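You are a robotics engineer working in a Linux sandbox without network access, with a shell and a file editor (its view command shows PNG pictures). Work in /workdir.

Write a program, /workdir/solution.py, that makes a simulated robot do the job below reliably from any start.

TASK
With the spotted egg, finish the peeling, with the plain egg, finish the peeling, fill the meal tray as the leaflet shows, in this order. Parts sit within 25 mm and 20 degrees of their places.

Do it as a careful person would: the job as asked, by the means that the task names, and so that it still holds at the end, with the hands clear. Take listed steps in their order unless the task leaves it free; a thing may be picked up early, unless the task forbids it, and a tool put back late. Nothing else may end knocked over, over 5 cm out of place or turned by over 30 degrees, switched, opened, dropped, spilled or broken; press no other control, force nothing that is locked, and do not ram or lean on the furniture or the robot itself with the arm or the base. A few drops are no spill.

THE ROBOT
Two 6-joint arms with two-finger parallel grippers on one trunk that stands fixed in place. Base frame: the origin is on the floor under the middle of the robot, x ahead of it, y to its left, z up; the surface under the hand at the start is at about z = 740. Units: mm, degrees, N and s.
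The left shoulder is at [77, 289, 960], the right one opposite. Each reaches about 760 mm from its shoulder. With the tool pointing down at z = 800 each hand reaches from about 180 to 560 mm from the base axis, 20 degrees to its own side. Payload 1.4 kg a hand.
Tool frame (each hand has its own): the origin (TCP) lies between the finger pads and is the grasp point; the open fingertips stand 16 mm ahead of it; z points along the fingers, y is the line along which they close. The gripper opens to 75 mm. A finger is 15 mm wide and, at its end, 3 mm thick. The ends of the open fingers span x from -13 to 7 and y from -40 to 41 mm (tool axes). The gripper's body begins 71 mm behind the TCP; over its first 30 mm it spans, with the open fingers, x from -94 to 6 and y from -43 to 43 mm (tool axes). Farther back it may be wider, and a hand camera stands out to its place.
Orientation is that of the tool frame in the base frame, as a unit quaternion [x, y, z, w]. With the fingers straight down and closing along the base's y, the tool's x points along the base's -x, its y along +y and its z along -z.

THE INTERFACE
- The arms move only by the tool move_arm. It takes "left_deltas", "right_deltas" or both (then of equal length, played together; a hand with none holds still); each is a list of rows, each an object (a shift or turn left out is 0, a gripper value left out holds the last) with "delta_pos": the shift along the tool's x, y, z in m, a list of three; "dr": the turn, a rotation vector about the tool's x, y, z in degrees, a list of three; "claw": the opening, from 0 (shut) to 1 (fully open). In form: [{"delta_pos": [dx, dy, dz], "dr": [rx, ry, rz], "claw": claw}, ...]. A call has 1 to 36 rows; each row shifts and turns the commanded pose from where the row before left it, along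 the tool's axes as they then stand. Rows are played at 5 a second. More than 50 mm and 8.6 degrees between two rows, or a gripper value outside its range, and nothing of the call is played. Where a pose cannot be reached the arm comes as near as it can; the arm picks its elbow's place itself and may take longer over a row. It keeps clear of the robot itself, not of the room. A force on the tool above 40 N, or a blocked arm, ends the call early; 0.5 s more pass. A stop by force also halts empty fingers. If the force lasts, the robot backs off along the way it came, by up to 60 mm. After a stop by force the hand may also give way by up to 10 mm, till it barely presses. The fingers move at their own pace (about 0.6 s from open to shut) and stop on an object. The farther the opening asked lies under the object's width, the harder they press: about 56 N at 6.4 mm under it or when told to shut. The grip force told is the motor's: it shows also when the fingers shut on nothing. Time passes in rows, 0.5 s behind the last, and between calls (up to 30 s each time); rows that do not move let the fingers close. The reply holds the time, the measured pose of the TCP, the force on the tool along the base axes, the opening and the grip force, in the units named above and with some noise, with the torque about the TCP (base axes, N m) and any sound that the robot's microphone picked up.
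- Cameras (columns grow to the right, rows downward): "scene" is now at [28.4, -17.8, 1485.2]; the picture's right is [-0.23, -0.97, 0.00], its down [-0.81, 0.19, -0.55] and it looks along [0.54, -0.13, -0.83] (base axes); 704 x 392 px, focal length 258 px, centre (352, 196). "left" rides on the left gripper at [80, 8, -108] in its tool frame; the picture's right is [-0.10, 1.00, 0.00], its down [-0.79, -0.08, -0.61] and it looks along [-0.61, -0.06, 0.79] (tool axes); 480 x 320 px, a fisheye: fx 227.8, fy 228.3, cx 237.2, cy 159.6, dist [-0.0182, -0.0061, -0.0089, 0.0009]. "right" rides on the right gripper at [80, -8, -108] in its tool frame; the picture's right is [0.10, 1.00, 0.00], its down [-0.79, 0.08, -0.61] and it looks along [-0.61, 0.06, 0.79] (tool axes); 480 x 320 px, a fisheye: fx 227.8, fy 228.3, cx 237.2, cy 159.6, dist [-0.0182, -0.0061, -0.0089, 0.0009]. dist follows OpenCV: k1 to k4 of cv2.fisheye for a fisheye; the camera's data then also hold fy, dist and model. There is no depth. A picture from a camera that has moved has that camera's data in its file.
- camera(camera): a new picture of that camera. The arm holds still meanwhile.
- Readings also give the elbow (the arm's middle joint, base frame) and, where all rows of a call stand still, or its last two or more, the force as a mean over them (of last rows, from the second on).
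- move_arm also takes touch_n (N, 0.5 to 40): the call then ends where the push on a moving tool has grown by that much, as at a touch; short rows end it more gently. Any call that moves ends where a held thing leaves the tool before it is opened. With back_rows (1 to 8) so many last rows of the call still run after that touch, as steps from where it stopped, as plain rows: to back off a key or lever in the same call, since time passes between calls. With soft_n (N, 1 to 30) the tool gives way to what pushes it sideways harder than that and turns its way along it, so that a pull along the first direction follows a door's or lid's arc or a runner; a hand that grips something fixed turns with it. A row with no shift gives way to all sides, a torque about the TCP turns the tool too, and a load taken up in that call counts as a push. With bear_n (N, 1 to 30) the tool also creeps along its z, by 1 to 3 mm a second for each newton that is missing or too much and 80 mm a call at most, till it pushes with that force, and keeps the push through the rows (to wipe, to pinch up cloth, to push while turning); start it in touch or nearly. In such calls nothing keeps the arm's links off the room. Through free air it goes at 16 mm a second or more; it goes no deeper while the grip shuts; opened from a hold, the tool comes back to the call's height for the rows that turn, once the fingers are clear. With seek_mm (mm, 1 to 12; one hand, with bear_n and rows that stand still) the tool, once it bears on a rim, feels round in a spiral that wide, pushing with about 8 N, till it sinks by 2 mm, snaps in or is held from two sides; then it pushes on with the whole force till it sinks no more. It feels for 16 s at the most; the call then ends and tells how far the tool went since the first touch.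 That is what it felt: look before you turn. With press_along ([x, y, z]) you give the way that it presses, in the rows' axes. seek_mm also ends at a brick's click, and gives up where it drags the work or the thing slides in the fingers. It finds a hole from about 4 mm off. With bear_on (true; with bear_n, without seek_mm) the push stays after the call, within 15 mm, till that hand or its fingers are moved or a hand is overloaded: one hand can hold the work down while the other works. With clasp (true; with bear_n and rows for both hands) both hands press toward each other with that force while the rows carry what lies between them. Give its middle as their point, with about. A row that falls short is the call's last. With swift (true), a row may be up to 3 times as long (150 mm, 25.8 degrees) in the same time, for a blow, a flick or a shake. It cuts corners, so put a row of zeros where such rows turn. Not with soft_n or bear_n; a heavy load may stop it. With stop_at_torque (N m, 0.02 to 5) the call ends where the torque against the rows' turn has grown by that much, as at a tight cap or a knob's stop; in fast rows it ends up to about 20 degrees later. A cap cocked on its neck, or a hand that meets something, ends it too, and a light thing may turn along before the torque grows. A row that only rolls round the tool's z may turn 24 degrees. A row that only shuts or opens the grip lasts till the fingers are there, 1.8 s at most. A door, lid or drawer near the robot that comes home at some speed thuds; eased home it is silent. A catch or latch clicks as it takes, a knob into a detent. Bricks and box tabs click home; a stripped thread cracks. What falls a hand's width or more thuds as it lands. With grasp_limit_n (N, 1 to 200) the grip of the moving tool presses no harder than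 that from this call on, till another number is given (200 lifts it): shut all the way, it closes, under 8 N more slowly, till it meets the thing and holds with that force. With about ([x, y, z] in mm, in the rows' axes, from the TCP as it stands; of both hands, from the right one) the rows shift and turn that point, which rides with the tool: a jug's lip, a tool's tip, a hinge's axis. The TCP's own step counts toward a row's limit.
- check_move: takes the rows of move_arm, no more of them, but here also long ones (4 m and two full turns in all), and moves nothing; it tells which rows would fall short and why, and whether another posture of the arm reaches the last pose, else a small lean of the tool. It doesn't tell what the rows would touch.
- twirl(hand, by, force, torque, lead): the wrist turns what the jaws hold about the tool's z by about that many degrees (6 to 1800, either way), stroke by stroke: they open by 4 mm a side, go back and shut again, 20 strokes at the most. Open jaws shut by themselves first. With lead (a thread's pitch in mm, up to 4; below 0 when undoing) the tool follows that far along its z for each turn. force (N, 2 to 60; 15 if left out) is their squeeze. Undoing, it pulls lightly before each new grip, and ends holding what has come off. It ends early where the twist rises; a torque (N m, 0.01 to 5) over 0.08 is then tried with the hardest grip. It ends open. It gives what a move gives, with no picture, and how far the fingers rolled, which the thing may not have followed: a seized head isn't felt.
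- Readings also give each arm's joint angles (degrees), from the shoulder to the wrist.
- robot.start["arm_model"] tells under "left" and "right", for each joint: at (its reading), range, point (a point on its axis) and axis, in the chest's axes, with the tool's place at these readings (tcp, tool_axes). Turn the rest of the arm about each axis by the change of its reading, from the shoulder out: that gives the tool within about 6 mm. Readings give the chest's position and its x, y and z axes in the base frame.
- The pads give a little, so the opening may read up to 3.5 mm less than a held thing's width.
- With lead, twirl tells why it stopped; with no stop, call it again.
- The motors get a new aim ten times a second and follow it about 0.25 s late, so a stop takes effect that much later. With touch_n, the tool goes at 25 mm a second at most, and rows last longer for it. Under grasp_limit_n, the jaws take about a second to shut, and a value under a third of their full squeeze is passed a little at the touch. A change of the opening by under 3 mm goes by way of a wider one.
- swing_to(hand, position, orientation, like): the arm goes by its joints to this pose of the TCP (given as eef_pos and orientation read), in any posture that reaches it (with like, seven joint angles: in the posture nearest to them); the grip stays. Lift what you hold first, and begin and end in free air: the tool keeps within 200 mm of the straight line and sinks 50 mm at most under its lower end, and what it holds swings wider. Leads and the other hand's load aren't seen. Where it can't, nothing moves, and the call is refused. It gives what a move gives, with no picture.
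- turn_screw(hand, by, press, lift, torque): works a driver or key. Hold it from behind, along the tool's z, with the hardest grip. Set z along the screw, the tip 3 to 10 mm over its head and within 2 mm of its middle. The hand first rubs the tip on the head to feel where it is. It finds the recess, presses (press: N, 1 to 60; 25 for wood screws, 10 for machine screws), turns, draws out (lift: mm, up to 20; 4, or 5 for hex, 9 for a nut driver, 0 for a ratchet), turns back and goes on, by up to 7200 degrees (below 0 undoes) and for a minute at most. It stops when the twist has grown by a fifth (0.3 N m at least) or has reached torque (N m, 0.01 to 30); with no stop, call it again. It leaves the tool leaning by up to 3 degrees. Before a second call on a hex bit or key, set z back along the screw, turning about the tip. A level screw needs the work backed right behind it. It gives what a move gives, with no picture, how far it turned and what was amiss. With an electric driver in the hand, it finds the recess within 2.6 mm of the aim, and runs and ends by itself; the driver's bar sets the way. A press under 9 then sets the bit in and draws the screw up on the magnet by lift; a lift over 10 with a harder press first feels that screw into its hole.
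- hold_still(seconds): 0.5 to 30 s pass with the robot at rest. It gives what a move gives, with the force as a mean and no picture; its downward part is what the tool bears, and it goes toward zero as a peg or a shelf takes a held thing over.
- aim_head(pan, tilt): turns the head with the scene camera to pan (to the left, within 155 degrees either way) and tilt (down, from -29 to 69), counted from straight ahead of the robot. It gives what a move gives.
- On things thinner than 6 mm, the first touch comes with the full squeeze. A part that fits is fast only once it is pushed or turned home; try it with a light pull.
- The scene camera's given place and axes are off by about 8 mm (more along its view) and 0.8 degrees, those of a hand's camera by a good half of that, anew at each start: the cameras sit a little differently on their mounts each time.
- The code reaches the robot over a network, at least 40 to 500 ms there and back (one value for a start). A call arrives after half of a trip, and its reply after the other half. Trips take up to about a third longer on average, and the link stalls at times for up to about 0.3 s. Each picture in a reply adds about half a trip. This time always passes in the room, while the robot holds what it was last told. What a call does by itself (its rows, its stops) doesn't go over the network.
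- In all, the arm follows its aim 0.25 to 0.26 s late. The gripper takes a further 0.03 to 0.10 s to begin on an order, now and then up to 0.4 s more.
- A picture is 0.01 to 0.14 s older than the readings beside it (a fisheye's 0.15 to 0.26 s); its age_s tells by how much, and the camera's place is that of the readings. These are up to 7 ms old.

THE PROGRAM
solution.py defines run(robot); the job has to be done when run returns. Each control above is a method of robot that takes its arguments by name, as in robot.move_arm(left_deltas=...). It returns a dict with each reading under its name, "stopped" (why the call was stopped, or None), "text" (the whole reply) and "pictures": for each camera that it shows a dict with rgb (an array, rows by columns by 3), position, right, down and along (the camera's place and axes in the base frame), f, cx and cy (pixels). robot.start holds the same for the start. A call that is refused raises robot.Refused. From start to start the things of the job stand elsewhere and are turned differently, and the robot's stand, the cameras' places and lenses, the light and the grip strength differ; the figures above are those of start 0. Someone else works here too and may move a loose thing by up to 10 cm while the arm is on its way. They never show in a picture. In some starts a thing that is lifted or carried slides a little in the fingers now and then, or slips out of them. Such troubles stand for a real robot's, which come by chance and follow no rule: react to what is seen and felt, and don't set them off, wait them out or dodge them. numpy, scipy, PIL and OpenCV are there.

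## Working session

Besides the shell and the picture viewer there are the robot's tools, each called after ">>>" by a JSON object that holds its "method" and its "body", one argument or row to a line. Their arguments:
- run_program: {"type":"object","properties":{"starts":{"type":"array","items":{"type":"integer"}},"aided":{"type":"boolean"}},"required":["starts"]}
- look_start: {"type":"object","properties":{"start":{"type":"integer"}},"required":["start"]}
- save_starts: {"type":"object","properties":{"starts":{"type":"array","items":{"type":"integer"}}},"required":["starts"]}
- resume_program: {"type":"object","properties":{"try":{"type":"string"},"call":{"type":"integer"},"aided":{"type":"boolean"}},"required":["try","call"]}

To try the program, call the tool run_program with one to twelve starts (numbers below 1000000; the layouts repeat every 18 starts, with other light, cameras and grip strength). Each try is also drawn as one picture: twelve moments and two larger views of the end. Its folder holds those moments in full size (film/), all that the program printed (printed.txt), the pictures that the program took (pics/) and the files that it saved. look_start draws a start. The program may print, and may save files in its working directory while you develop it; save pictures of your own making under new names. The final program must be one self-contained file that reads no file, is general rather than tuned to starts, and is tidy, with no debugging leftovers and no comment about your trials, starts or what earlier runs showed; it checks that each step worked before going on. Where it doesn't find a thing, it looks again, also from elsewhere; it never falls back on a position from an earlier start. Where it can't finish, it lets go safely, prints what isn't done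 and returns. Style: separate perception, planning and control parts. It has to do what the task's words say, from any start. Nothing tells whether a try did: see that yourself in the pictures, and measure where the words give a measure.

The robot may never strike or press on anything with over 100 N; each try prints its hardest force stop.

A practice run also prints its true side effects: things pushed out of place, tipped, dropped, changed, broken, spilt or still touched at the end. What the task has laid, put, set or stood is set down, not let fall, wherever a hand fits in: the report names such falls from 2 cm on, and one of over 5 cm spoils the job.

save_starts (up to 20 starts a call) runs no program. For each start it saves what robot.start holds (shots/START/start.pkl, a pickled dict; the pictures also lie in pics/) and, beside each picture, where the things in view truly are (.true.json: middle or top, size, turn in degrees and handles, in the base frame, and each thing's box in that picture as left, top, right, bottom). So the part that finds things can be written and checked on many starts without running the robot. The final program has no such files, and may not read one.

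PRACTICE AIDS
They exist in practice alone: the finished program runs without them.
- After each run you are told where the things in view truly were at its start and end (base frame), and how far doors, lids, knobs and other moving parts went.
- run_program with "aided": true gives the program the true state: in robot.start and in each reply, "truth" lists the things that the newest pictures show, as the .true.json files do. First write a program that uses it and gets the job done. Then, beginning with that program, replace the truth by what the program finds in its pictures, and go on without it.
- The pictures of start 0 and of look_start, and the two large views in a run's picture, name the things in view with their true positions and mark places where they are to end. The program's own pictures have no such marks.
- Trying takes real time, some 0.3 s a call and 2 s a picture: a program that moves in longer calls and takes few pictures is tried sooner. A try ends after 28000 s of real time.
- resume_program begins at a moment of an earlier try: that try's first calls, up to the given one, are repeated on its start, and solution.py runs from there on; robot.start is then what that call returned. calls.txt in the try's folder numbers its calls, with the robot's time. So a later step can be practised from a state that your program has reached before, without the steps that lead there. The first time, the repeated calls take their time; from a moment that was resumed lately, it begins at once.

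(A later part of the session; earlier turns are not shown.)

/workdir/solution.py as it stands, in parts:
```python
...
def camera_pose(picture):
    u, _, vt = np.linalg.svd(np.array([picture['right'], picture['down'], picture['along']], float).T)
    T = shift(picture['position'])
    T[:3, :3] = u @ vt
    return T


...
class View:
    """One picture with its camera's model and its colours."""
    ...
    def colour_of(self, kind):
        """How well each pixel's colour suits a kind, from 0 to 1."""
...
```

```bash
cd /workdir && sed -n 410,850p src/b_perception.py
```

```text
# ---------------------------------------------------------------- eggs and their shell

EGG_POINTS, EGG_NORMALS = on_egg(np.arange(240) * 137.508, np.degrees(np.arccos(np.linspace(-1, 1, 242)[1:-1])))
EGG_BARE = is_bare(EGG_POINTS)
EGG_AREAS = norm(EGG_POINTS / EGG.half ** 2) * EGG.half[1] * 4 / len(EGG_POINTS)


def egg_pixels(view, poses):
    """Pixels of an egg's surface points, and how squarely each faces the camera."""
    points = transform(poses, EGG_POINTS)
    return view.project(points), dot(transform(attitude(poses), EGG_NORMALS), unit(at(view.pose) - points)).clip(0)


def egg_matches(view, poses, offsets):
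    """How well an egg's brown and white match the picture, for each pose and each offset in pixels.
    Brown counts most, since loose shell and steel look like the white."""
    evidence = np.stack([2 * view.orange - 1, 1.4 * view.pale - 1 + 0.3 * view.orange]) * view.seen
    margin = 1 + np.abs(offsets).max()
    evidence = np.pad(evidence, ((0, 0), (2 * margin,) * 2, (2 * margin,) * 2)).astype(np.float32)
    _, height, width = evidence.shape
    pixels, facing = egg_pixels(view, poses)
    pixels = (np.round(pixels).astype(int) + 2 * margin).clip(margin, [width - margin, height - margin])
    cells = (EGG_BARE * height + pixels[..., 1]) * width + pixels[..., 0]
    weights = (facing * EGG_AREAS).astype(np.float32)
    return np.stack([dot(evidence.take(cells + down * width + right), weights) for right, down in offsets], -1)


def fit_egg(view, egg, position, height_doubt):
    """Fit of an egg that lies near a position. The nearer that is to its last pose,
    the more it is held to its last attitude."""
    expected = egg.pose
    trust = ramp(norm(position - at(expected)), 45, 15)
    yaw, roll = combinations(yaw_of(expected) + np.arange(-180, 180, 15), np.arange(0, 360, 20))
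    poses = shift(position) @ turn(Z, yaw) @ turn(X, roll)
    pixel_size = norm(position - at(view.pose)) / view.focal[0]
    offsets = np.round(np.stack(combinations(*[np.arange(-12, 12.1, 3)] * 2), -1) / pixel_size).astype(int)
    matches = egg_matches(view, poses, offsets)

    def likely(poses):
        alike = np.sum(poses[..., :3, :3] * expected[:3, :3], -2)
        return (0.01 + trust * 0.1) * alike[..., 0] + (0.01 + trust * 0.03) * alike[..., 2]

    scores, fits = matches.max(1), []
    for weight in (1, 1, 0, 0):
        best = np.argmax(scores + weight * likely(poses))
        middle = view.on_plane(view.project(position) + offsets[matches[best].argmax()], position[2])
        frame = level(middle, yaw[best])
        fit = fit_outline(view.moved(inverse(frame)), EGG, turn(X, roll[best]),
                          (5, 5, height_doubt, 12, 5, 12), (5, 3, 2), egg.scale)
        fits.append(replace(fit, pose=frame @ fit.pose))
        scores[(abs(wrap(yaw - yaw[best])) < 25) & (abs(wrap(roll - roll[best])) < 45)] = -9
    return max(fits, key=lambda fit: egg_match(view, fit.pose) + 0.4 * fit.agreeing + likely(fit.pose))


def egg_match(view, pose):
    return egg_matches(view, pose, [(0, 0)])[0]


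def spottiness(view, pose):
    """Share of an egg's brown that is dark spots; NaN if too little of it shows."""
    size = int(4.5 * view.focal[0] / norm(at(pose) - at(view.pose))) * 2 + 1
    disc = cv2.getStructuringElement(cv2.MORPH_ELLIPSE, (size, size))
    dips = np.minimum(np.log(cv2.medianBlur(view.rgb[..., 0].copy(), size + 4) + 6.0) - view.log_red,
                      cv2.morphologyEx(view.log_red, cv2.MORPH_BLACKHAT, disc))
    pixels, facing = egg_pixels(view, pose @ turn(X, np.arange(-6, 7, 3)))
    brown = (facing * sample(view.seen, pixels) > 0.6) & ~EGG_BARE & (sample(view.orange, pixels) > 0.5)
    return np.mean(sample(dips, pixels)[brown] > 0.2) if brown.sum() > 60 else np.nan


def note_litter(view, table):
    """Update the map of loose shell wherever the picture shows the dish's floor."""
    view = copy(view)
    for egg in table.eggs:
        view.hide(transform(egg.pose, 1.12 * EGG.outline))
    points = transform(table.dish.pose, DISH_FLOOR)
    pixels = view.project(points)
    at_rim = view.along_to_plane(unit(points - at(view.pose)), TABLE_Z + DISH.size[2])
    visible = (sample(view.seen, pixels) > 0.99) & (hollow_distance(DISH, transform(inverse(table.dish.pose), at_rim)) < -5)
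    shell = (visible * (sample(view.red > -0.25, pixels) > 0.9)).astype(np.uint8)
    table.litter = np.where(visible, cv2.morphologyEx(shell, cv2.MORPH_OPEN, np.ones((3, 3))), table.litter)


def raggedness(view, egg):
    """How far the outline of a held egg, seen against the bare table, strays from an ellipse."""
    bare = (view.blue - view.red > 0.15).astype(np.uint8)
    clear = cv2.erode(view.seen.astype(np.uint8), np.ones((5, 5)))
    rows, columns = np.nonzero((cv2.dilate(bare, np.ones((3, 3))) - bare) * clear)
    edge = (np.c_[columns, rows] - view.project(at(egg.pose))) * norm(at(egg.pose) - at(view.pose)) / view.focal[0]
    x, y = edge[norm(edge) < 42].T
    terms = np.c_[x, y, x * x, y * y, x * y]
    return np.std(terms @ np.linalg.lstsq(terms, np.ones(len(x)), rcond=None)[0]) * EGG.half.mean() / 2


def litter_at(table, points, radius):
    """Area (mm²) of the loose shell within a radius of each point, seen from above."""
    disc = norm(ground_grid(np.zeros(3), radius, FLOOR_CELL)) <= radius
    cells = (transform(inverse(table.dish.pose), points) - DISH_FLOOR[0, 0]) / FLOOR_CELL
    return sample(correlate(table.litter, disc), cells[..., 1::-1]) * FLOOR_CELL ** 2


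# ---------------------------------------------------------------- the hand in its own camera

# Corners of an open finger's silhouette near its tip (tool frame): apex, inner edge, outer edge.
FINGER_EDGES = np.array([[10.7, 36.25, 20.0], [-11.0, 37.0, 4.0], [5.0, 46.9, -11.1]])


def mount_error(view, tool):
    """The step (base axes) from the camera's given pose to its true one, judged by where the
    open fingers appear; None if they can't be made out."""
    share = np.linspace(0.33, 1, 12)[:, None]
    lines = [(apex + share * (end - apex), np.tile(unit(end - apex), (12, 1)), apex + share * (other - apex))
             for apex, inner, outer in (transform(tool, FINGER_EDGES * [1, side, 1]) for side in (1, -1))
             for end, other in ((inner, outer), (outer, inner))]
    points, directions, inside = (np.vstack(column) for column in zip(*lines))
    normals = image_normals(view, points, directions, inside)[1]
    darkness = -np.log(view.brightness + 10)
    shifts = np.stack(combinations(*[np.arange(-15, 15.1, 1.5)] * 2, np.arange(-24, 24.1, 4)), -1)
    shifts = shifts @ view.pose[:3, :3].T
    pixels = view.project(points - shifts[:, None])
    contrast = sample(darkness, pixels - 1.5 * normals) - sample(darkness, pixels + 2 * normals)
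    step = np.r_[shifts[contrast.clip(-0.3, 0.3).sum(1).argmax()], 0, 0, 0]

    def finger_pixels(trial):
        return view.project(transform(view.pose @ inverse(nudged(view.pose, trial)), points))

    for reach in (2.5, 1.5):
        edges, found = find_steps(-view.brightness, np.ones_like(darkness), finger_pixels(step), normals, reach, 4)
        fit = least_squares(lambda trial: np.r_[dot(finger_pixels(trial) - edges, normals)[found], trial[3:] / 0.4],
                            step, loss='cauchy', f_scale=0.5)
        step = fit.x
    return step if np.sum(abs(fit.fun[:-3]) < 0.6) > 0.7 * len(points) else None


def hide_hand(view, tool, opening):
    """Mark what the hand's own fingers and body cover."""
    finger = np.array([[8, -0.8, 17], [8, 3, 17], [-8, -0.5, 12], [-70, 0, -36], [8, 0, -60], [8, 30, -52],
                       [8, 33, -62]]) + opening / 2 * Y
    for side in (1, -1):
        view.hide(transform(tool, finger * [1, side, 1]))
    view.hide(transform(tool, np.stack(combinations([-94, 9], [-46, 46], [-110, -57]), -1)))


# ---------------------------------------------------------------- keeping track of the table

def share_in_view(view, table, thing):
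    view = unhidden(view, table, thing, at(thing.pose))
    return sample(view.seen, view.project(silhouette(view, outline_of(view, thing.kind, thing.pose))[0])).mean()


def is_plausible(view, kind, fit, trust=0.0):
    """Whether a fit has the kind's outline and colour. With `trust`, from 0 to 1, less of the outline will do."""
    body = outline_of(view, kind, fit.pose)
    middle = (body.min(0) + body.max(0)) / 2
    shrunk = middle + (body - middle) * (0.93 if kind in HOLLOWS else 0.6)
    pixels = view.project(silhouette(view, shrunk)[0])
    seen = sample(view.seen, pixels)
    coloured = dot(sample(view.colour_of(kind), pixels), seen) > (0.35 if kind is TUB else 0.5) * seen.sum()
    return (coloured and fit.visible > 0.3 and fit.agreeing > (0.5 if kind is EGG else 0.62) - 0.19 * trust
            and (kind is not EGG or egg_match(view, fit.pose) > 0.08))


def turned_like(pose, kind, earlier):
    """Of a level pose and the same turned half round, the one nearer to an earlier pose."""
    flip = earlier is not None and kind.period > 0 and dot(pose[:3, 0], earlier[:3, 0]) < 0
    return pose @ turn(Z, 180) if flip else pose


def fit_close_up(view, table, thing, guess, doubt):
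    """Fit of a thing in a hand's picture, from a guess; `doubt` is that of the view's height and tilt."""
    kind, position = thing.kind, table.landed(thing, at(guess))
    height, tilt = (4, 10) if thing.is_perched(position) else (doubt[0], doubt[1] if kind in HOLLOWS else 0.1)
    if kind is EGG:
        return fit_egg(view, thing, position, height + 1)
    if kind is TUB and is_tipped(kind, stance := tub_stance(view, table, thing, position)):
        return fit_outline(view, kind, stance, (4, 4, height, tilt, tilt, 5), (4, 2.5, 2))
    guess = level(position, yaw_of(turned_like(guess, kind, thing.pose)))
    spread = (15, 15, height, tilt, tilt, 8 if kind.period else 0.1)
    if kind is TRAY:
        return fit_tray(view, guess, spread)
    return fit_outline(view, kind, guess, spread, VESSEL_REACHES if kind in HOLLOWS else FOOD_REACHES)


def is_obstructed(table, food, pose):
    """Whether a wall of the tray or another food in it leaves no room on its floor for a food, under a pose."""
    ring = rounded_rectangle(*(2 * food.kind.half[:2] - 14), 11, 0)
    points = transform(level(np.r_[at(pose)[:2], TABLE_Z + 18], yaw_of(pose)), along_loop(ring, 5.0)[0])
    return any(other.distance(points).min() < 0 for other in [table.tray, *table.contents(table.tray)] if other is not food)


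def guesses_round(view, table, thing, reach):
    """Poses within reach of a thing's last one where the picture has its colour. A fallen food may also be perched."""
    def found(middle):
        clear = without_neighbours(view, table, thing, middle)
        return [pose for _, pose in search(clear, thing.kind, middle, reach, table.leaflet, 1 if thing.kind in HOLLOWS else 3)]

    low = at(thing.pose) - PERCH * thing.is_perched(at(thing.pose)) * Z
    lying = found(low)
    if not thing.fallen:
        return lying
    nearer = [shift(view.on_plane(view.project(at(pose)), low[2] + PERCH)) @ attitude(pose) for pose in lying]
    return lying + [pose for pose in nearer + found(low + PERCH * Z) if is_obstructed(table, thing, pose)]


def find_close_up(view, table, thing, doubt, reach):
    """Fit of a thing where it last was or, failing that, within reach of there; None if there is none."""
    kind = thing.kind

    def fits_from(guesses, doubt):
        for guess in guesses:
            clear = unhidden(view, table, thing, at(guess))
            fit = fit_close_up(clear, table, thing, guess, doubt)
            taken = any(other is not thing and other.pose is not None and kind not in HOLLOWS
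                        and other.distance(at(fit.pose)[None])[0] < 0 for other in table.foods)
            trust = ramp(norm(at(fit.pose) - at(thing.pose)), 25, 12) * (kind not in HOLLOWS)
            if is_plausible(clear, kind, fit, trust) and not taken:
                yield fit

    def quality(fit):
        turned = abs(wrap(yaw_of(fit.pose) - yaw_of(thing.pose), kind.period or 1))
        strayed = norm(at(fit.pose) - at(thing.pose))
        wrong_level = thing.fallen and thing.is_perched(at(fit.pose)) != is_obstructed(table, thing, fit.pose)
        return fit.agreeing + 0.5 * (fit.visible - wrong_level) - 0.15 * ramp(turned, 15, 80) - 0.15 * ramp(strayed, 15, 100)

    fits = list(fits_from([thing.pose], doubt))
    if thing.fallen or not (fits and fits[0].agreeing > (0.7 if kind is EGG else 0.8)):
        guesses = guesses_round(view, table, thing, reach)
        if kind in HOLLOWS:
            guesses += [thing.pose] + [shift(at(pose)) @ attitude(thing.pose) for pose in guesses]
            doubt = np.multiply(doubt, 2)
        fits += fits_from(guesses, doubt)
    return max(fits, key=quality, default=None)


def levelling_step(table, thing, pose, tool):
    """The rise and the tilt of the tool that would show a thing, seen at `pose`, level and at rest."""
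    settled = table.settled(thing, pose)
    level_pose = settled if thing.kind in HOLLOWS else shift(at(settled)) @ attitude(pose)
    return step_between(tool, level_pose @ inverse(pose) @ tool) * [0, 0, 1, 1, 1, 0]


def note_pose(table, thing, pose):
    """Note where a thing has been seen to rest; what lies in a vessel goes along with it."""
    before, inside = thing.pose, table.contents(thing)
    thing.pose = table.settled(thing, pose)
    for food in inside:
        food.pose = thing.pose @ inverse(before) @ food.pose


def steadied(view, egg, fit):
    """The pose of an egg's fit; if the egg lies as before, with its attitude averaged over the views of it.
    Steep views count the most."""
    unmoved = norm(at(fit.pose) - at(egg.pose)) < 14 and angle_between(fit.pose, egg.pose) < 35
    weight = fit.visible ** 2 * unit(at(view.pose) - at(fit.pose))[2] ** 6
    egg.certainty = weight + unmoved * min(egg.certainty, 1.0)
    return nudged(fit.pose, (1 - weight / egg.certainty) * step_between(attitude(fit.pose), attitude(egg.pose)))


def push_back_leaflet(table, food):
    """Correct the leaflet's rough pose where a food, seen from close up, would lie under its edge."""
    if table.leaflet is not None:
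        local = transform(inverse(table.leaflet) @ food.pose, food.kind.outline)
        overlap = np.max(local[abs(local[:, 1]) < LEAFLET_WIDTH / 2 - 30, 0] + 8, initial=0)
        table.leaflet = table.leaflet @ shift(min(overlap, 25) * X)


def fit_held(view, thing, tool):
    """Pose of a thing between the fingers, where it may have slid or swung; None if it can't be made out."""
    view = view.moved(inverse(tool))
    swing = 12 if thing.kind.period else 3
    fit = fit_outline(view, thing.kind, inverse(tool) @ thing.pose, (1.0, 0.7, 4, 3, swing, 4), FOOD_REACHES, thing.scale)
    return tool @ fit.pose if is_plausible(view, thing.kind, fit) else None


def hide_food(view, food):
    view.hide(transform(food.pose, np.vstack([TUB_LID, TUB_LID * [1, 1, -1]]) if food.kind is TUB else food.kind.outline))


def gap_to(thing, position):
    """How far a position lies beside a thing, seen from above."""
    local = transform(inverse(levelled(thing.pose)), position[None])[0] * [1, 1, 0]
    return prism_distance(local, (*thing.kind.half[:2], 500), thing.kind.corner)


def without_neighbours(view, table, thing, position):
    """The view with the other foods round a thing marked as hidden; if it is perched there, only those of its colour."""
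    view = copy(view)
    for other in table.foods:
        alike = any({other.kind, thing.kind} <= set(kinds) for kinds in LOOKALIKES)
        if other is not thing and other.pose is not None and (alike or not thing.is_perched(position)):
            if norm(at(other.pose) - at(thing.pose)) < 2 * SEARCH_REACH:
                hide_food(view, other)
    return view


def unhidden(view, table, thing, position):
    """The view of a thing at a position without its neighbours, and without what the tray and the platter cover before it."""
    view = without_neighbours(view, table, thing, position)
    for vessel in (table.tray, table.platter):
        if thing.kind in HOLLOWS or thing.is_perched(position) or vessel.pose is None or gap_to(vessel, position) > 70:
            continue
        columns, rows = np.meshgrid(*(np.arange(0, n, 2) for n in view.seen.shape[::-1]))
        rim = view.on_plane(np.stack([columns, rows], -1), TABLE_Z + vessel.kind.size[2])
        before = dot(rim - position, unit((at(view.pose) - position) * [1, 1, 0])) > 12
        covered = before & (norm(rim - position) < 100)
        local = transform(inverse(vessel.pose), rim[covered])
        if vessel.covers(position):
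            covered[covered] = hollow_distance(vessel.kind, local) > -1
        else:
            covered[covered] = prism_distance(local, vessel.kind.half, vessel.kind.corner) < 1
        view.seen = view.seen & (cv2.resize(covered.astype(np.uint8), view.seen.shape[::-1]) == 0)
    return view


def is_telling(thing, fit, tool):
    """Whether a fit that wasn't asked for is better than what is known: a vessel's must be
    sure, and a distant food's only tells that it has moved."""
    if thing.kind in HOLLOWS:
        return fit.agreeing > 0.78 and fit.visible > 0.35
    return gap_to(thing, at(tool)) < 80 or norm(at(fit.pose) - at(thing.pose)) > 18


def inspect(view, table, tool, doubt, wanted=(), held=None):
    """Update the things near the hand from a picture of its camera, searching widely for the wanted ones.
    Returns the things shown and the error found in the tool's height and tilt."""
    def near(things, limit):
        close = [thing for thing in things if thing.pose is not None and thing is not held
                 and (thing in wanted or gap_to(thing, at(tool)) < limit)]
        return sorted(close, key=lambda thing: (thing not in wanted, gap_to(thing, at(tool))))

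    shown, corrected, gauge = [], tool, None
    for thing in near(table.vessels, 110) + near(table.foods, 140):
        if thing not in wanted and share_in_view(view, table, thing) < (0.35 if thing.kind in HOLLOWS else 0.62):
            continue
        gauged = gauge is not None and gap_to(gauge, at(thing.pose)) < 45
        fit = find_close_up(view, table, thing, (0.3, 0.3) if gauged else doubt, SEARCH_REACH if thing in wanted else 40)
        if fit is None or thing not in wanted and not is_telling(thing, fit, tool):
            continue
        if gauge is None or thing in wanted[:1] and not gauged:
            change = nudged(corrected, levelling_step(table, thing, fit.pose, corrected)) @ inverse(corrected)
            view, fit.pose, corrected, gauge = view.moved(change), change @ fit.pose, change @ corrected, thing
        note_pose(table, thing, steadied(view, thing, fit) if thing.kind is EGG else fit.pose)
        if thing.kind not in HOLLOWS:
            push_back_leaflet(table, thing)
        shown.append(thing)
    if all(egg in shown and egg not in table.contents(table.tray) for egg in table.eggs):
        tell_eggs_apart(view, table)
    if table.dish in shown:
        note_litter(view, table)
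    return shown, step_between(tool, corrected)


def tell_eggs_apart(view, table):
    """Give the eggs, both in view, each other's pose if the plain one has the more spots."""
    spotted, plain = table.eggs
    if spottiness(view, plain.pose) > spottiness(view, spotted.pose) + 0.025:
        spotted.pose, plain.pose = plain.pose, spotted.pose


def colour_misfit(view, kind, pose):
    """How far the colour at a pose lies from that of the kind, for the kinds that are all orange."""
    typical = {EGG: -0.48, TEMPEH: -0.63, TANGERINE: -0.9}
    pixels = view.project(transform(pose, 0.5 * kind.outline))
    return abs(np.median(sample(view.blue, pixels)) - typical[kind]) if kind in typical else 0.0


def find_alike(view, table, things, ruled_out):
    """Rough poses for things of one colour anywhere on the table, as far as they can be seen."""
    middle, reach = WORK_AREA.mean(0), np.ptp(WORK_AREA, axis=0) / 2
    places, costs = [], {}
    for kind in dict.fromkeys(thing.kind for thing in things):
        for score, pose in search(view, kind, np.r_[middle, TABLE_Z + kind.half[2]], reach, table.leaflet, len(things) + 2):
            position = view.on_plane(view.project(at(pose)), table.at_rest(kind, at(pose))[2])
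            fit = fit_outline(view, kind, shift(position) @ attitude(pose), (8, 8, 0.1, 0.1, 0.1, 8), (4, 2.5, 2))
            if score + fit.agreeing < 0.9 or any(norm(position - other) < 36 for other in ruled_out):
                continue
            place = next((k for k, other in enumerate(places) if norm(other - position) < 36), len(places))
            if place == len(places):
                places.append(position)
            costs[kind, place] = (colour_misfit(view, kind, fit.pose) - score - 0.5 * fit.agreeing, fit.pose)
    matrix = np.full((len(things), len(places) + len(things)), 0.5)
    for row, thing in enumerate(things):
        expected = table.dish.pose if thing.pose is None and thing.kind is EGG else thing.pose
        for place, position in enumerate(places):
            strayed = 0.5 if expected is None else ramp(norm((position - at(expected))[:2]), 0, 200)
            matrix[row, place] = costs.get((thing.kind, place), [9])[0] + 0.8 * strayed
    return {things[row]: costs[things[row].kind, place][1]
            for row, place in zip(*linear_sum_assignment(matrix)) if place < len(places)}


def survey(view, table, wanted, ruled_out=()):
    """Find the wanted things in a wide view of the table, though not at the positions ruled out,
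    and return those that it shows. A pose known from close up is kept unless the thing has clearly moved."""
    if table.leaflet is None:
        table.leaflet = find_leaflet(view)
    shown = []
    for kinds in LOOKALIKES:
        group = [thing for thing in table.everything if thing.kind in kinds]
        poses = find_alike(view, table, group, ruled_out) if set(group) & set(wanted) else {}
        for thing in (thing for thing in poses if thing in wanted):
            shown.append(thing)
            pose = tray_direction(view, poses[thing]) if thing.pose is None and thing.kind is TRAY else poses[thing]
            if thing.pose is None or norm((at(pose) - at(thing.pose))[:2]) > 35:
                note_pose(table, thing, turned_like(pose, thing.kind, thing.pose))
    return shown
```

```bash
cd /workdir && ls dev; cat dev/trace.py | head -60; cat build.sh; ls runs/070_start307; ls runs/070_start307/pics | grep png | wc -l; nproc; ls shots | wc -l
```

```text
beforeafter.py
biasdata.py
blocked.py
boxpose.py
brief.sh
cal.py
cling.py
clingbench.py
clingview.py
crops.py
crowd.py
dish.py
drawplan.py
dropover.py
dropviews.py
e1.py
e2.py
e3.py
e4.py
e5.py
e6.py
e7.py
e8.py
ed.py
eggbench.py
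eggdata.py
eggdishbench.py
eggfit.py
eggserve.py
eggstat.py
eggtex.py
eggtex2.py
eggtex3.py
eggtray.py
eggtraybench.py
eggview.py
endcheck.py
endpics.py
endring.py
ends.py
far.py
fk.py
forceblock.py
forcecling.py
kin.py
layouts.py
lib0.py
logcling.py
looks.py
missed.py
mont.py
moved.py
multi.py
nearmap.py
off.py
pb.sh
peelonly.py
peelplan.py
per0.py
perchbench.py
perchshow.py
perchwhy.py
pick.py
pics.py
plan.py
platter.py
release.py
replay.py
rollonly.py
rolltest.py
rubprobe.py
scoopwatch.py
scoreplot.py
scores.py
serveonly.py
serveplan.py
shots.py
side.py
side2.py
sideview.py
slips.py
stancebench.py
stancecache.py
stanceshow.py
state.py
steep.py
t.sh
tipplan.py
tipshow.py
tiptub.py
trace.py
traybench.py
traybench.sh
trayerr.py
trayshow.py
tubbench.py
tubshow.py
viewprobe.py
wedge.py
x1.py


# ---- development trace
import time as _time, pickle as _pickle, traceback as _tb
np.set_printoptions(precision=1, suppress=True, linewidth=200)
_LOG = open('trace.txt', 'w', buffering=1); _LOOKS = []; _S = {'t': 0, 'truth': None, 'pics': 0, 'calls': 0}
_KIND = {'spotted egg':EGG,'plain egg':EGG,'steel meal tray':TRAY,'rice cake roll':ROLL,'fried tempeh':TEMPEH,'chilli sauce tub':TUB,'tangerine':TANGERINE,'green peeling dish':DISH,'serving platter':PLATTER}
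def _log(*a): print('%3d t%.0f' % (_S['calls'], _S['t']), *a, file=_LOG)
def _ang(h, T):
    z, x, y = Rotation.from_matrix((T @ turn(Y, 180))[:3, :3]).as_euler('ZXY', degrees=True)
    return '%s%s(r%d c%d l%d t%d)' % (h[0], np.round(at(T)).astype(int).tolist(), norm((at(T) - arm_base(h))[:2]), wrap(z - azimuth(h, at(T))), -y, x)
class _Robot:
    def __init__(s, r): s.r = r; s.start = r.start; s.Refused = r.Refused
    def __getattr__(s, n):
        def call(**k):
            _S['calls'] += 1
            r = getattr(s.r, n)(**k); _S['t'] = r.get('t', _S['t'])
            if n == 'camera': _S['truth'] = r.get('truth'); _S['pics'] += 1; _S['picture'] = r['pictures'][k['camera']]
            x = [l for l in r['text'].split('\n') if not l.startswith(('t:', 'left_', 'right_', 'chest', 'head pan', 'left joints', 'right joints', 'stops so far'))]
            if x and n == 'move_arm': _log('   >>', x)
            return r
        return call
def _wrap(cls, name, after):
    f = getattr(cls, name) if cls else globals()[name]
    def g(*a, **k):
        t = _time.process_time(); r = f(*a, **k); after(r, _time.process_time() - t, *a, **k); return r
    setattr(cls, name, g) if cls else globals().__setitem__(name, g)
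def _err(th):
    c = [t for t in _S['truth'] or [] if _KIND.get(t['name']) is th.kind and (th.kind is not EGG or t['name'] == th.name)]
    if not c: return '%s%s' % (th.name[:4], np.round(at(th.pose)[:2]).astype(int).tolist())
    t = min(c, key=lambda t: norm(np.subtract(t['centre'], at(th.pose))))
    return '%s(%.0f,%.0f,%.0f;%.0f)' % (th.name[:4], *(at(th.pose) - t['centre']), wrap(yaw_of(th.pose) - t['yaw'], th.kind.period) if th.kind.period else 0) + ('~%.0f' % (np.degrees(np.arccos(np.clip(th.pose[2, :3] @ [0, -.375, .927], -1, 1))) - t['tilt']) if th.kind is EGG else '')
_look0 = Job.look; _insp0 = inspect; _alook0 = Arm.look; _take0 = Arm._take
def _take(s, r): s.reply = r; _take0(s, r)
Arm._take = _take
_cor0 = Arm.correct
def _cor(s, *a): _S['bias'] = s.bias(s.reading); _cor0(s, *a)
Arm.correct = _cor
def inspect(view, *a):
    r = _insp0(view, *a); _S['seen'] = (view, r[0]); return r
def _look(s, arm, *wanted):
    before = {t.name: t.pose for t in s.table.things}; hold = s.hold; t = _time.process_time(); cal = bool(arm.gaugings); _S['seen'] = None
    try: return _look0(s, arm, *wanted)
    finally:
      if _S['seen']:
        view, shown = _S['seen']; bias = _S['bias']; view = view.moved(arm.pose @ inverse(nudged(arm.reading, bias)))
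        _LOOKS.append(dict(picture={k: v for k, v in _S['picture'].items() if k != 'rgb'}, jpg=cv2.imencode('.png', view.rgb[..., ::-1])[1], hand=arm.hand, reading=arm.reading, opening=arm.opening, bias0=bias, bias=arm.bias(arm.reading), cam=view.pose,
            before=before, after={t.name: t.pose for t in s.table.things}, shown=[t.name for t in shown], wanted=[t.name for t in wanted], held=s.held and s.held.name, hold0=hold, hold=s.hold, truth=_S['truth'], leaflet=s.table.leaflet, calibrated=cal, tint=view.tint, litter=s.table.litter.astype(np.uint8)))
        _log('look#%d' % (len(_LOOKS) - 1), _ang(arm.hand, arm.pose), 'bias', arm.bias(arm.reading)[2:5], 'by', (arm.bias(arm.reading) - bias)[2:5], *map(_err, shown), *['MISSING ' + w.name for w in wanted if w not in shown],
             *(['held', _err(s.held), 'same' if s.hold is hold else step_between(hold, s.hold)] if s.held else []), 'cpu%.1f' % (_time.process_time() - t))
Job.look = _look
_wrap(None, 'cheapest', lambda r, t, *a: _log('plan cpu%.1f' % t, r and r.grasp and '%.1f %s -> %s gap%.0f' % (r.cost, _ang(r.arm.hand, r.grasp.tool), _ang(r.arm.hand, r.place), r.grasp.gap)))
_wrap(None, 'survey', lambda r, t, v, tb, *w: _log('survey cpu%.1f' % t, *map(_err, r), 'leaflet', tb.leaflet is not None and np.r_[at(tb.leaflet)[:2], yaw_of(tb.leaflet)]))
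_wrap(None, 'litter_at', lambda r, t, tb, p, rad: rad == 36 and _log('area', r))
_wrap(Arm, 'grip', lambda r, t, s, f: _log('grip', f, _ang(s.hand, s.pose), 'opening', s.opening, 'force', s.reply[s.hand + '_grasp_force']))
_wrap(Arm, 'stroke_down', lambda r, t, s, *a: _log('pressed %.1f' % r, _ang(s.hand, s.pose), 'opening', s.opening))
_sc0 = Arm.scour
def _sc(s, p, *a):
    go = s.go; got = []
    def g(*a): go(*a); d = at(s.pose) - at(p); y = unit(p[:3, 1] * [1, 1, 0]); got.append('%.0f/%.0f/%.0f(%.1f)' % (dot(d, y), dot(d, np.cross(Z, y)), d[2], s.opening))
#!/bin/sh
# build.sh [extra files]: the parts in src/ joined into solution.py
cd /workdir && python - "$@" <<'PY'
import glob,sys
parts=[open(f).read().strip('\n') for f in sorted(glob.glob('src/[a-e]_*.py'))+sys.argv[1:]]
s='\n\n\n'.join(parts)+'\n'; compile(s,'solution.py','exec'); open('solution.py','w').write(s); print(len(s.split('\n')),'lines')
PY
calls.txt
film
film.png
pics
printed.txt
solution.py
109
2
38
```

```bash
cd /workdir && cat > dev/glare0.py <<'EOF'
import sys,glob,json,cv2,numpy as np
sys.path.insert(0,'/workdir')
import solution as S
def load(f):
    j=json.load(open(f[:-3]+'json')); j['rgb']=cv2.imread(f)[...,::-1].copy(); return j
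rows=[]
for n in sys.argv[2:]:
    f=glob.glob(f'runs/{sys.argv[1]}/pics/{n}_left.png')[0]; p=load(f); v=S.View(p,S.camera_pose(p))
    clip=((p['rgb']>=248)*255).astype(np.uint8)
    cls=(np.dstack([v.orange,v.colour_of(S.DISH),v.pale])*255).clip(0,255).astype(np.uint8)
    st=((p['rgb'].astype(float)-160)*255/95).clip(0,255).astype(np.uint8)
    rows.append(np.hstack([p['rgb'],st,clip,cls])[:220])
cv2.imwrite('tmp/a.png',np.vstack(rows)[...,::-1])
EOF
ls runs/070_start307/pics | grep left.png | tr '\n' ' '; python dev/glare0.py 070_start307 014 032 040 053 079 082 105; python - <<'EOF'
import cv2,numpy as np
np.set_printoptions(linewidth=250)
im=cv2.imread('/workdir/runs/070_start307/pics/032_left.png')[...,::-1]
for y in (70,100,115,130):
    print(y,[tuple(int(c) for c in im[y,x]) for x in range(110,310,8)])
EOF
cat runs/070_start307/pics/032_left.json
```

```text
000_left.png 014_left.png 018_left.png 032_left.png 040_left.png 053_left.png 057_left.png 071_left.png 079_left.png 082_left.png 105_left.png 114_left.png 124_left.png 133_left.png 164_left.png 167_left.png 174_left.png 177_left.png 181_left.png 184_left.png 190_left.png 204_left.png 207_left.png 211_left.png 215_left.png 222_left.png 229_left.png 235_left.png 242_left.png 248_left.png 251_left.png 257_left.png 265_left.png 268_left.png 272_left.png 275_left.png 278_left.png 287_left.png 291_left.png 297_left.png 303_left.png 309_left.png 315_left.png 319_left.png 327_left.png 340_left.png 353_left.png 356_left.png 359_left.png 362_left.png 365_left.png 368_left.png 377_left.png 383_left.png 399_left.png 407_left.png 422_left.png 428_left.png 448_left.png 456_left.png 70 [(191, 224, 221), (95, 163, 107), (93, 158, 105), (102, 164, 113), (123, 189, 133), (157, 217, 166), (210, 242, 218), (220, 241, 228), (230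, 240, 237), (229, 241, 236), (228, 239, 235), (223, 240, 232), (223, 239, 230), (218, 240, 228), (212, 239, 223), (197, 237, 209), (176, 234, 188), (179, 236, 189), (170, 228, 172), (144, 195, 138), (142, 191, 134), (131, 183, 130), (122, 175, 125), (98, 144, 102), (117, 164, 112)]
100 [(197, 221, 212), (239, 242, 247), (239, 241, 246), (238, 242, 246), (236, 242, 243), (236, 241, 244), (224, 217, 169), (237, 234, 190), (237, 239, 206), (236, 236, 191), (201, 236, 185), (206, 237, 211), (205, 240, 211), (132, 192, 135), (115, 168, 116), (168, 120, 61), (238, 213, 152), (235, 236, 207), (236, 234, 219), (241, 229, 198), (131, 156, 108), (112, 158, 109), (113, 164, 116), (83, 137, 99), (101, 157, 107)]
115 [(88, 115, 121), (91, 123, 116), (238, 241, 245), (239, 241, 245), (176, 221, 183), (95, 148, 97), (236, 193, 129), (237, 237, 201), (236, 240, 221), (236, 239, 225), (233, 233, 191), (137, 186, 132), (125, 180, 125), (123, 180, 126), (120, 177, 124), (180, 160, 101), (205, 147, 82), (233, 237, 239), (233, 236, 240), (233, 236, 237), (134, 189, 134), (114, 172, 121), (117, 177, 126), (84, 144, 104), (88, 156, 108)]
130 [(147, 176, 193), (97, 124, 131), (81, 110, 110), (236, 241, 244), (144, 201, 152), (87, 148, 93), (97, 146, 94), (224, 203, 172), (237, 240, 243), (235, 238, 242), (218, 239, 222), (137, 202, 141), (130, 199, 138), (134, 203, 141), (150, 218, 159), (175, 235, 186), (183, 236, 193), (177, 235, 186), (175, 233, 185), (160, 227, 171), (141, 209, 151), (114, 176, 125), (116, 178, 130), (82, 147, 108), (85, 156, 110)]
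{"position": [385.5, 280.1, 959.5], "right": [0.1764, 0.9841, 0.0234], "down": [0.5973, -0.1258, 0.7921], "along": [0.7825, -0.1257, -0.6098], "f": 227.8, "cx": 237.2, "cy": 159.6, "fy": 228.3, "dist": [-0.0182, -0.0061, -0.0089, 0.0009], "model": "fisheye", "age_s": 0.179}
```

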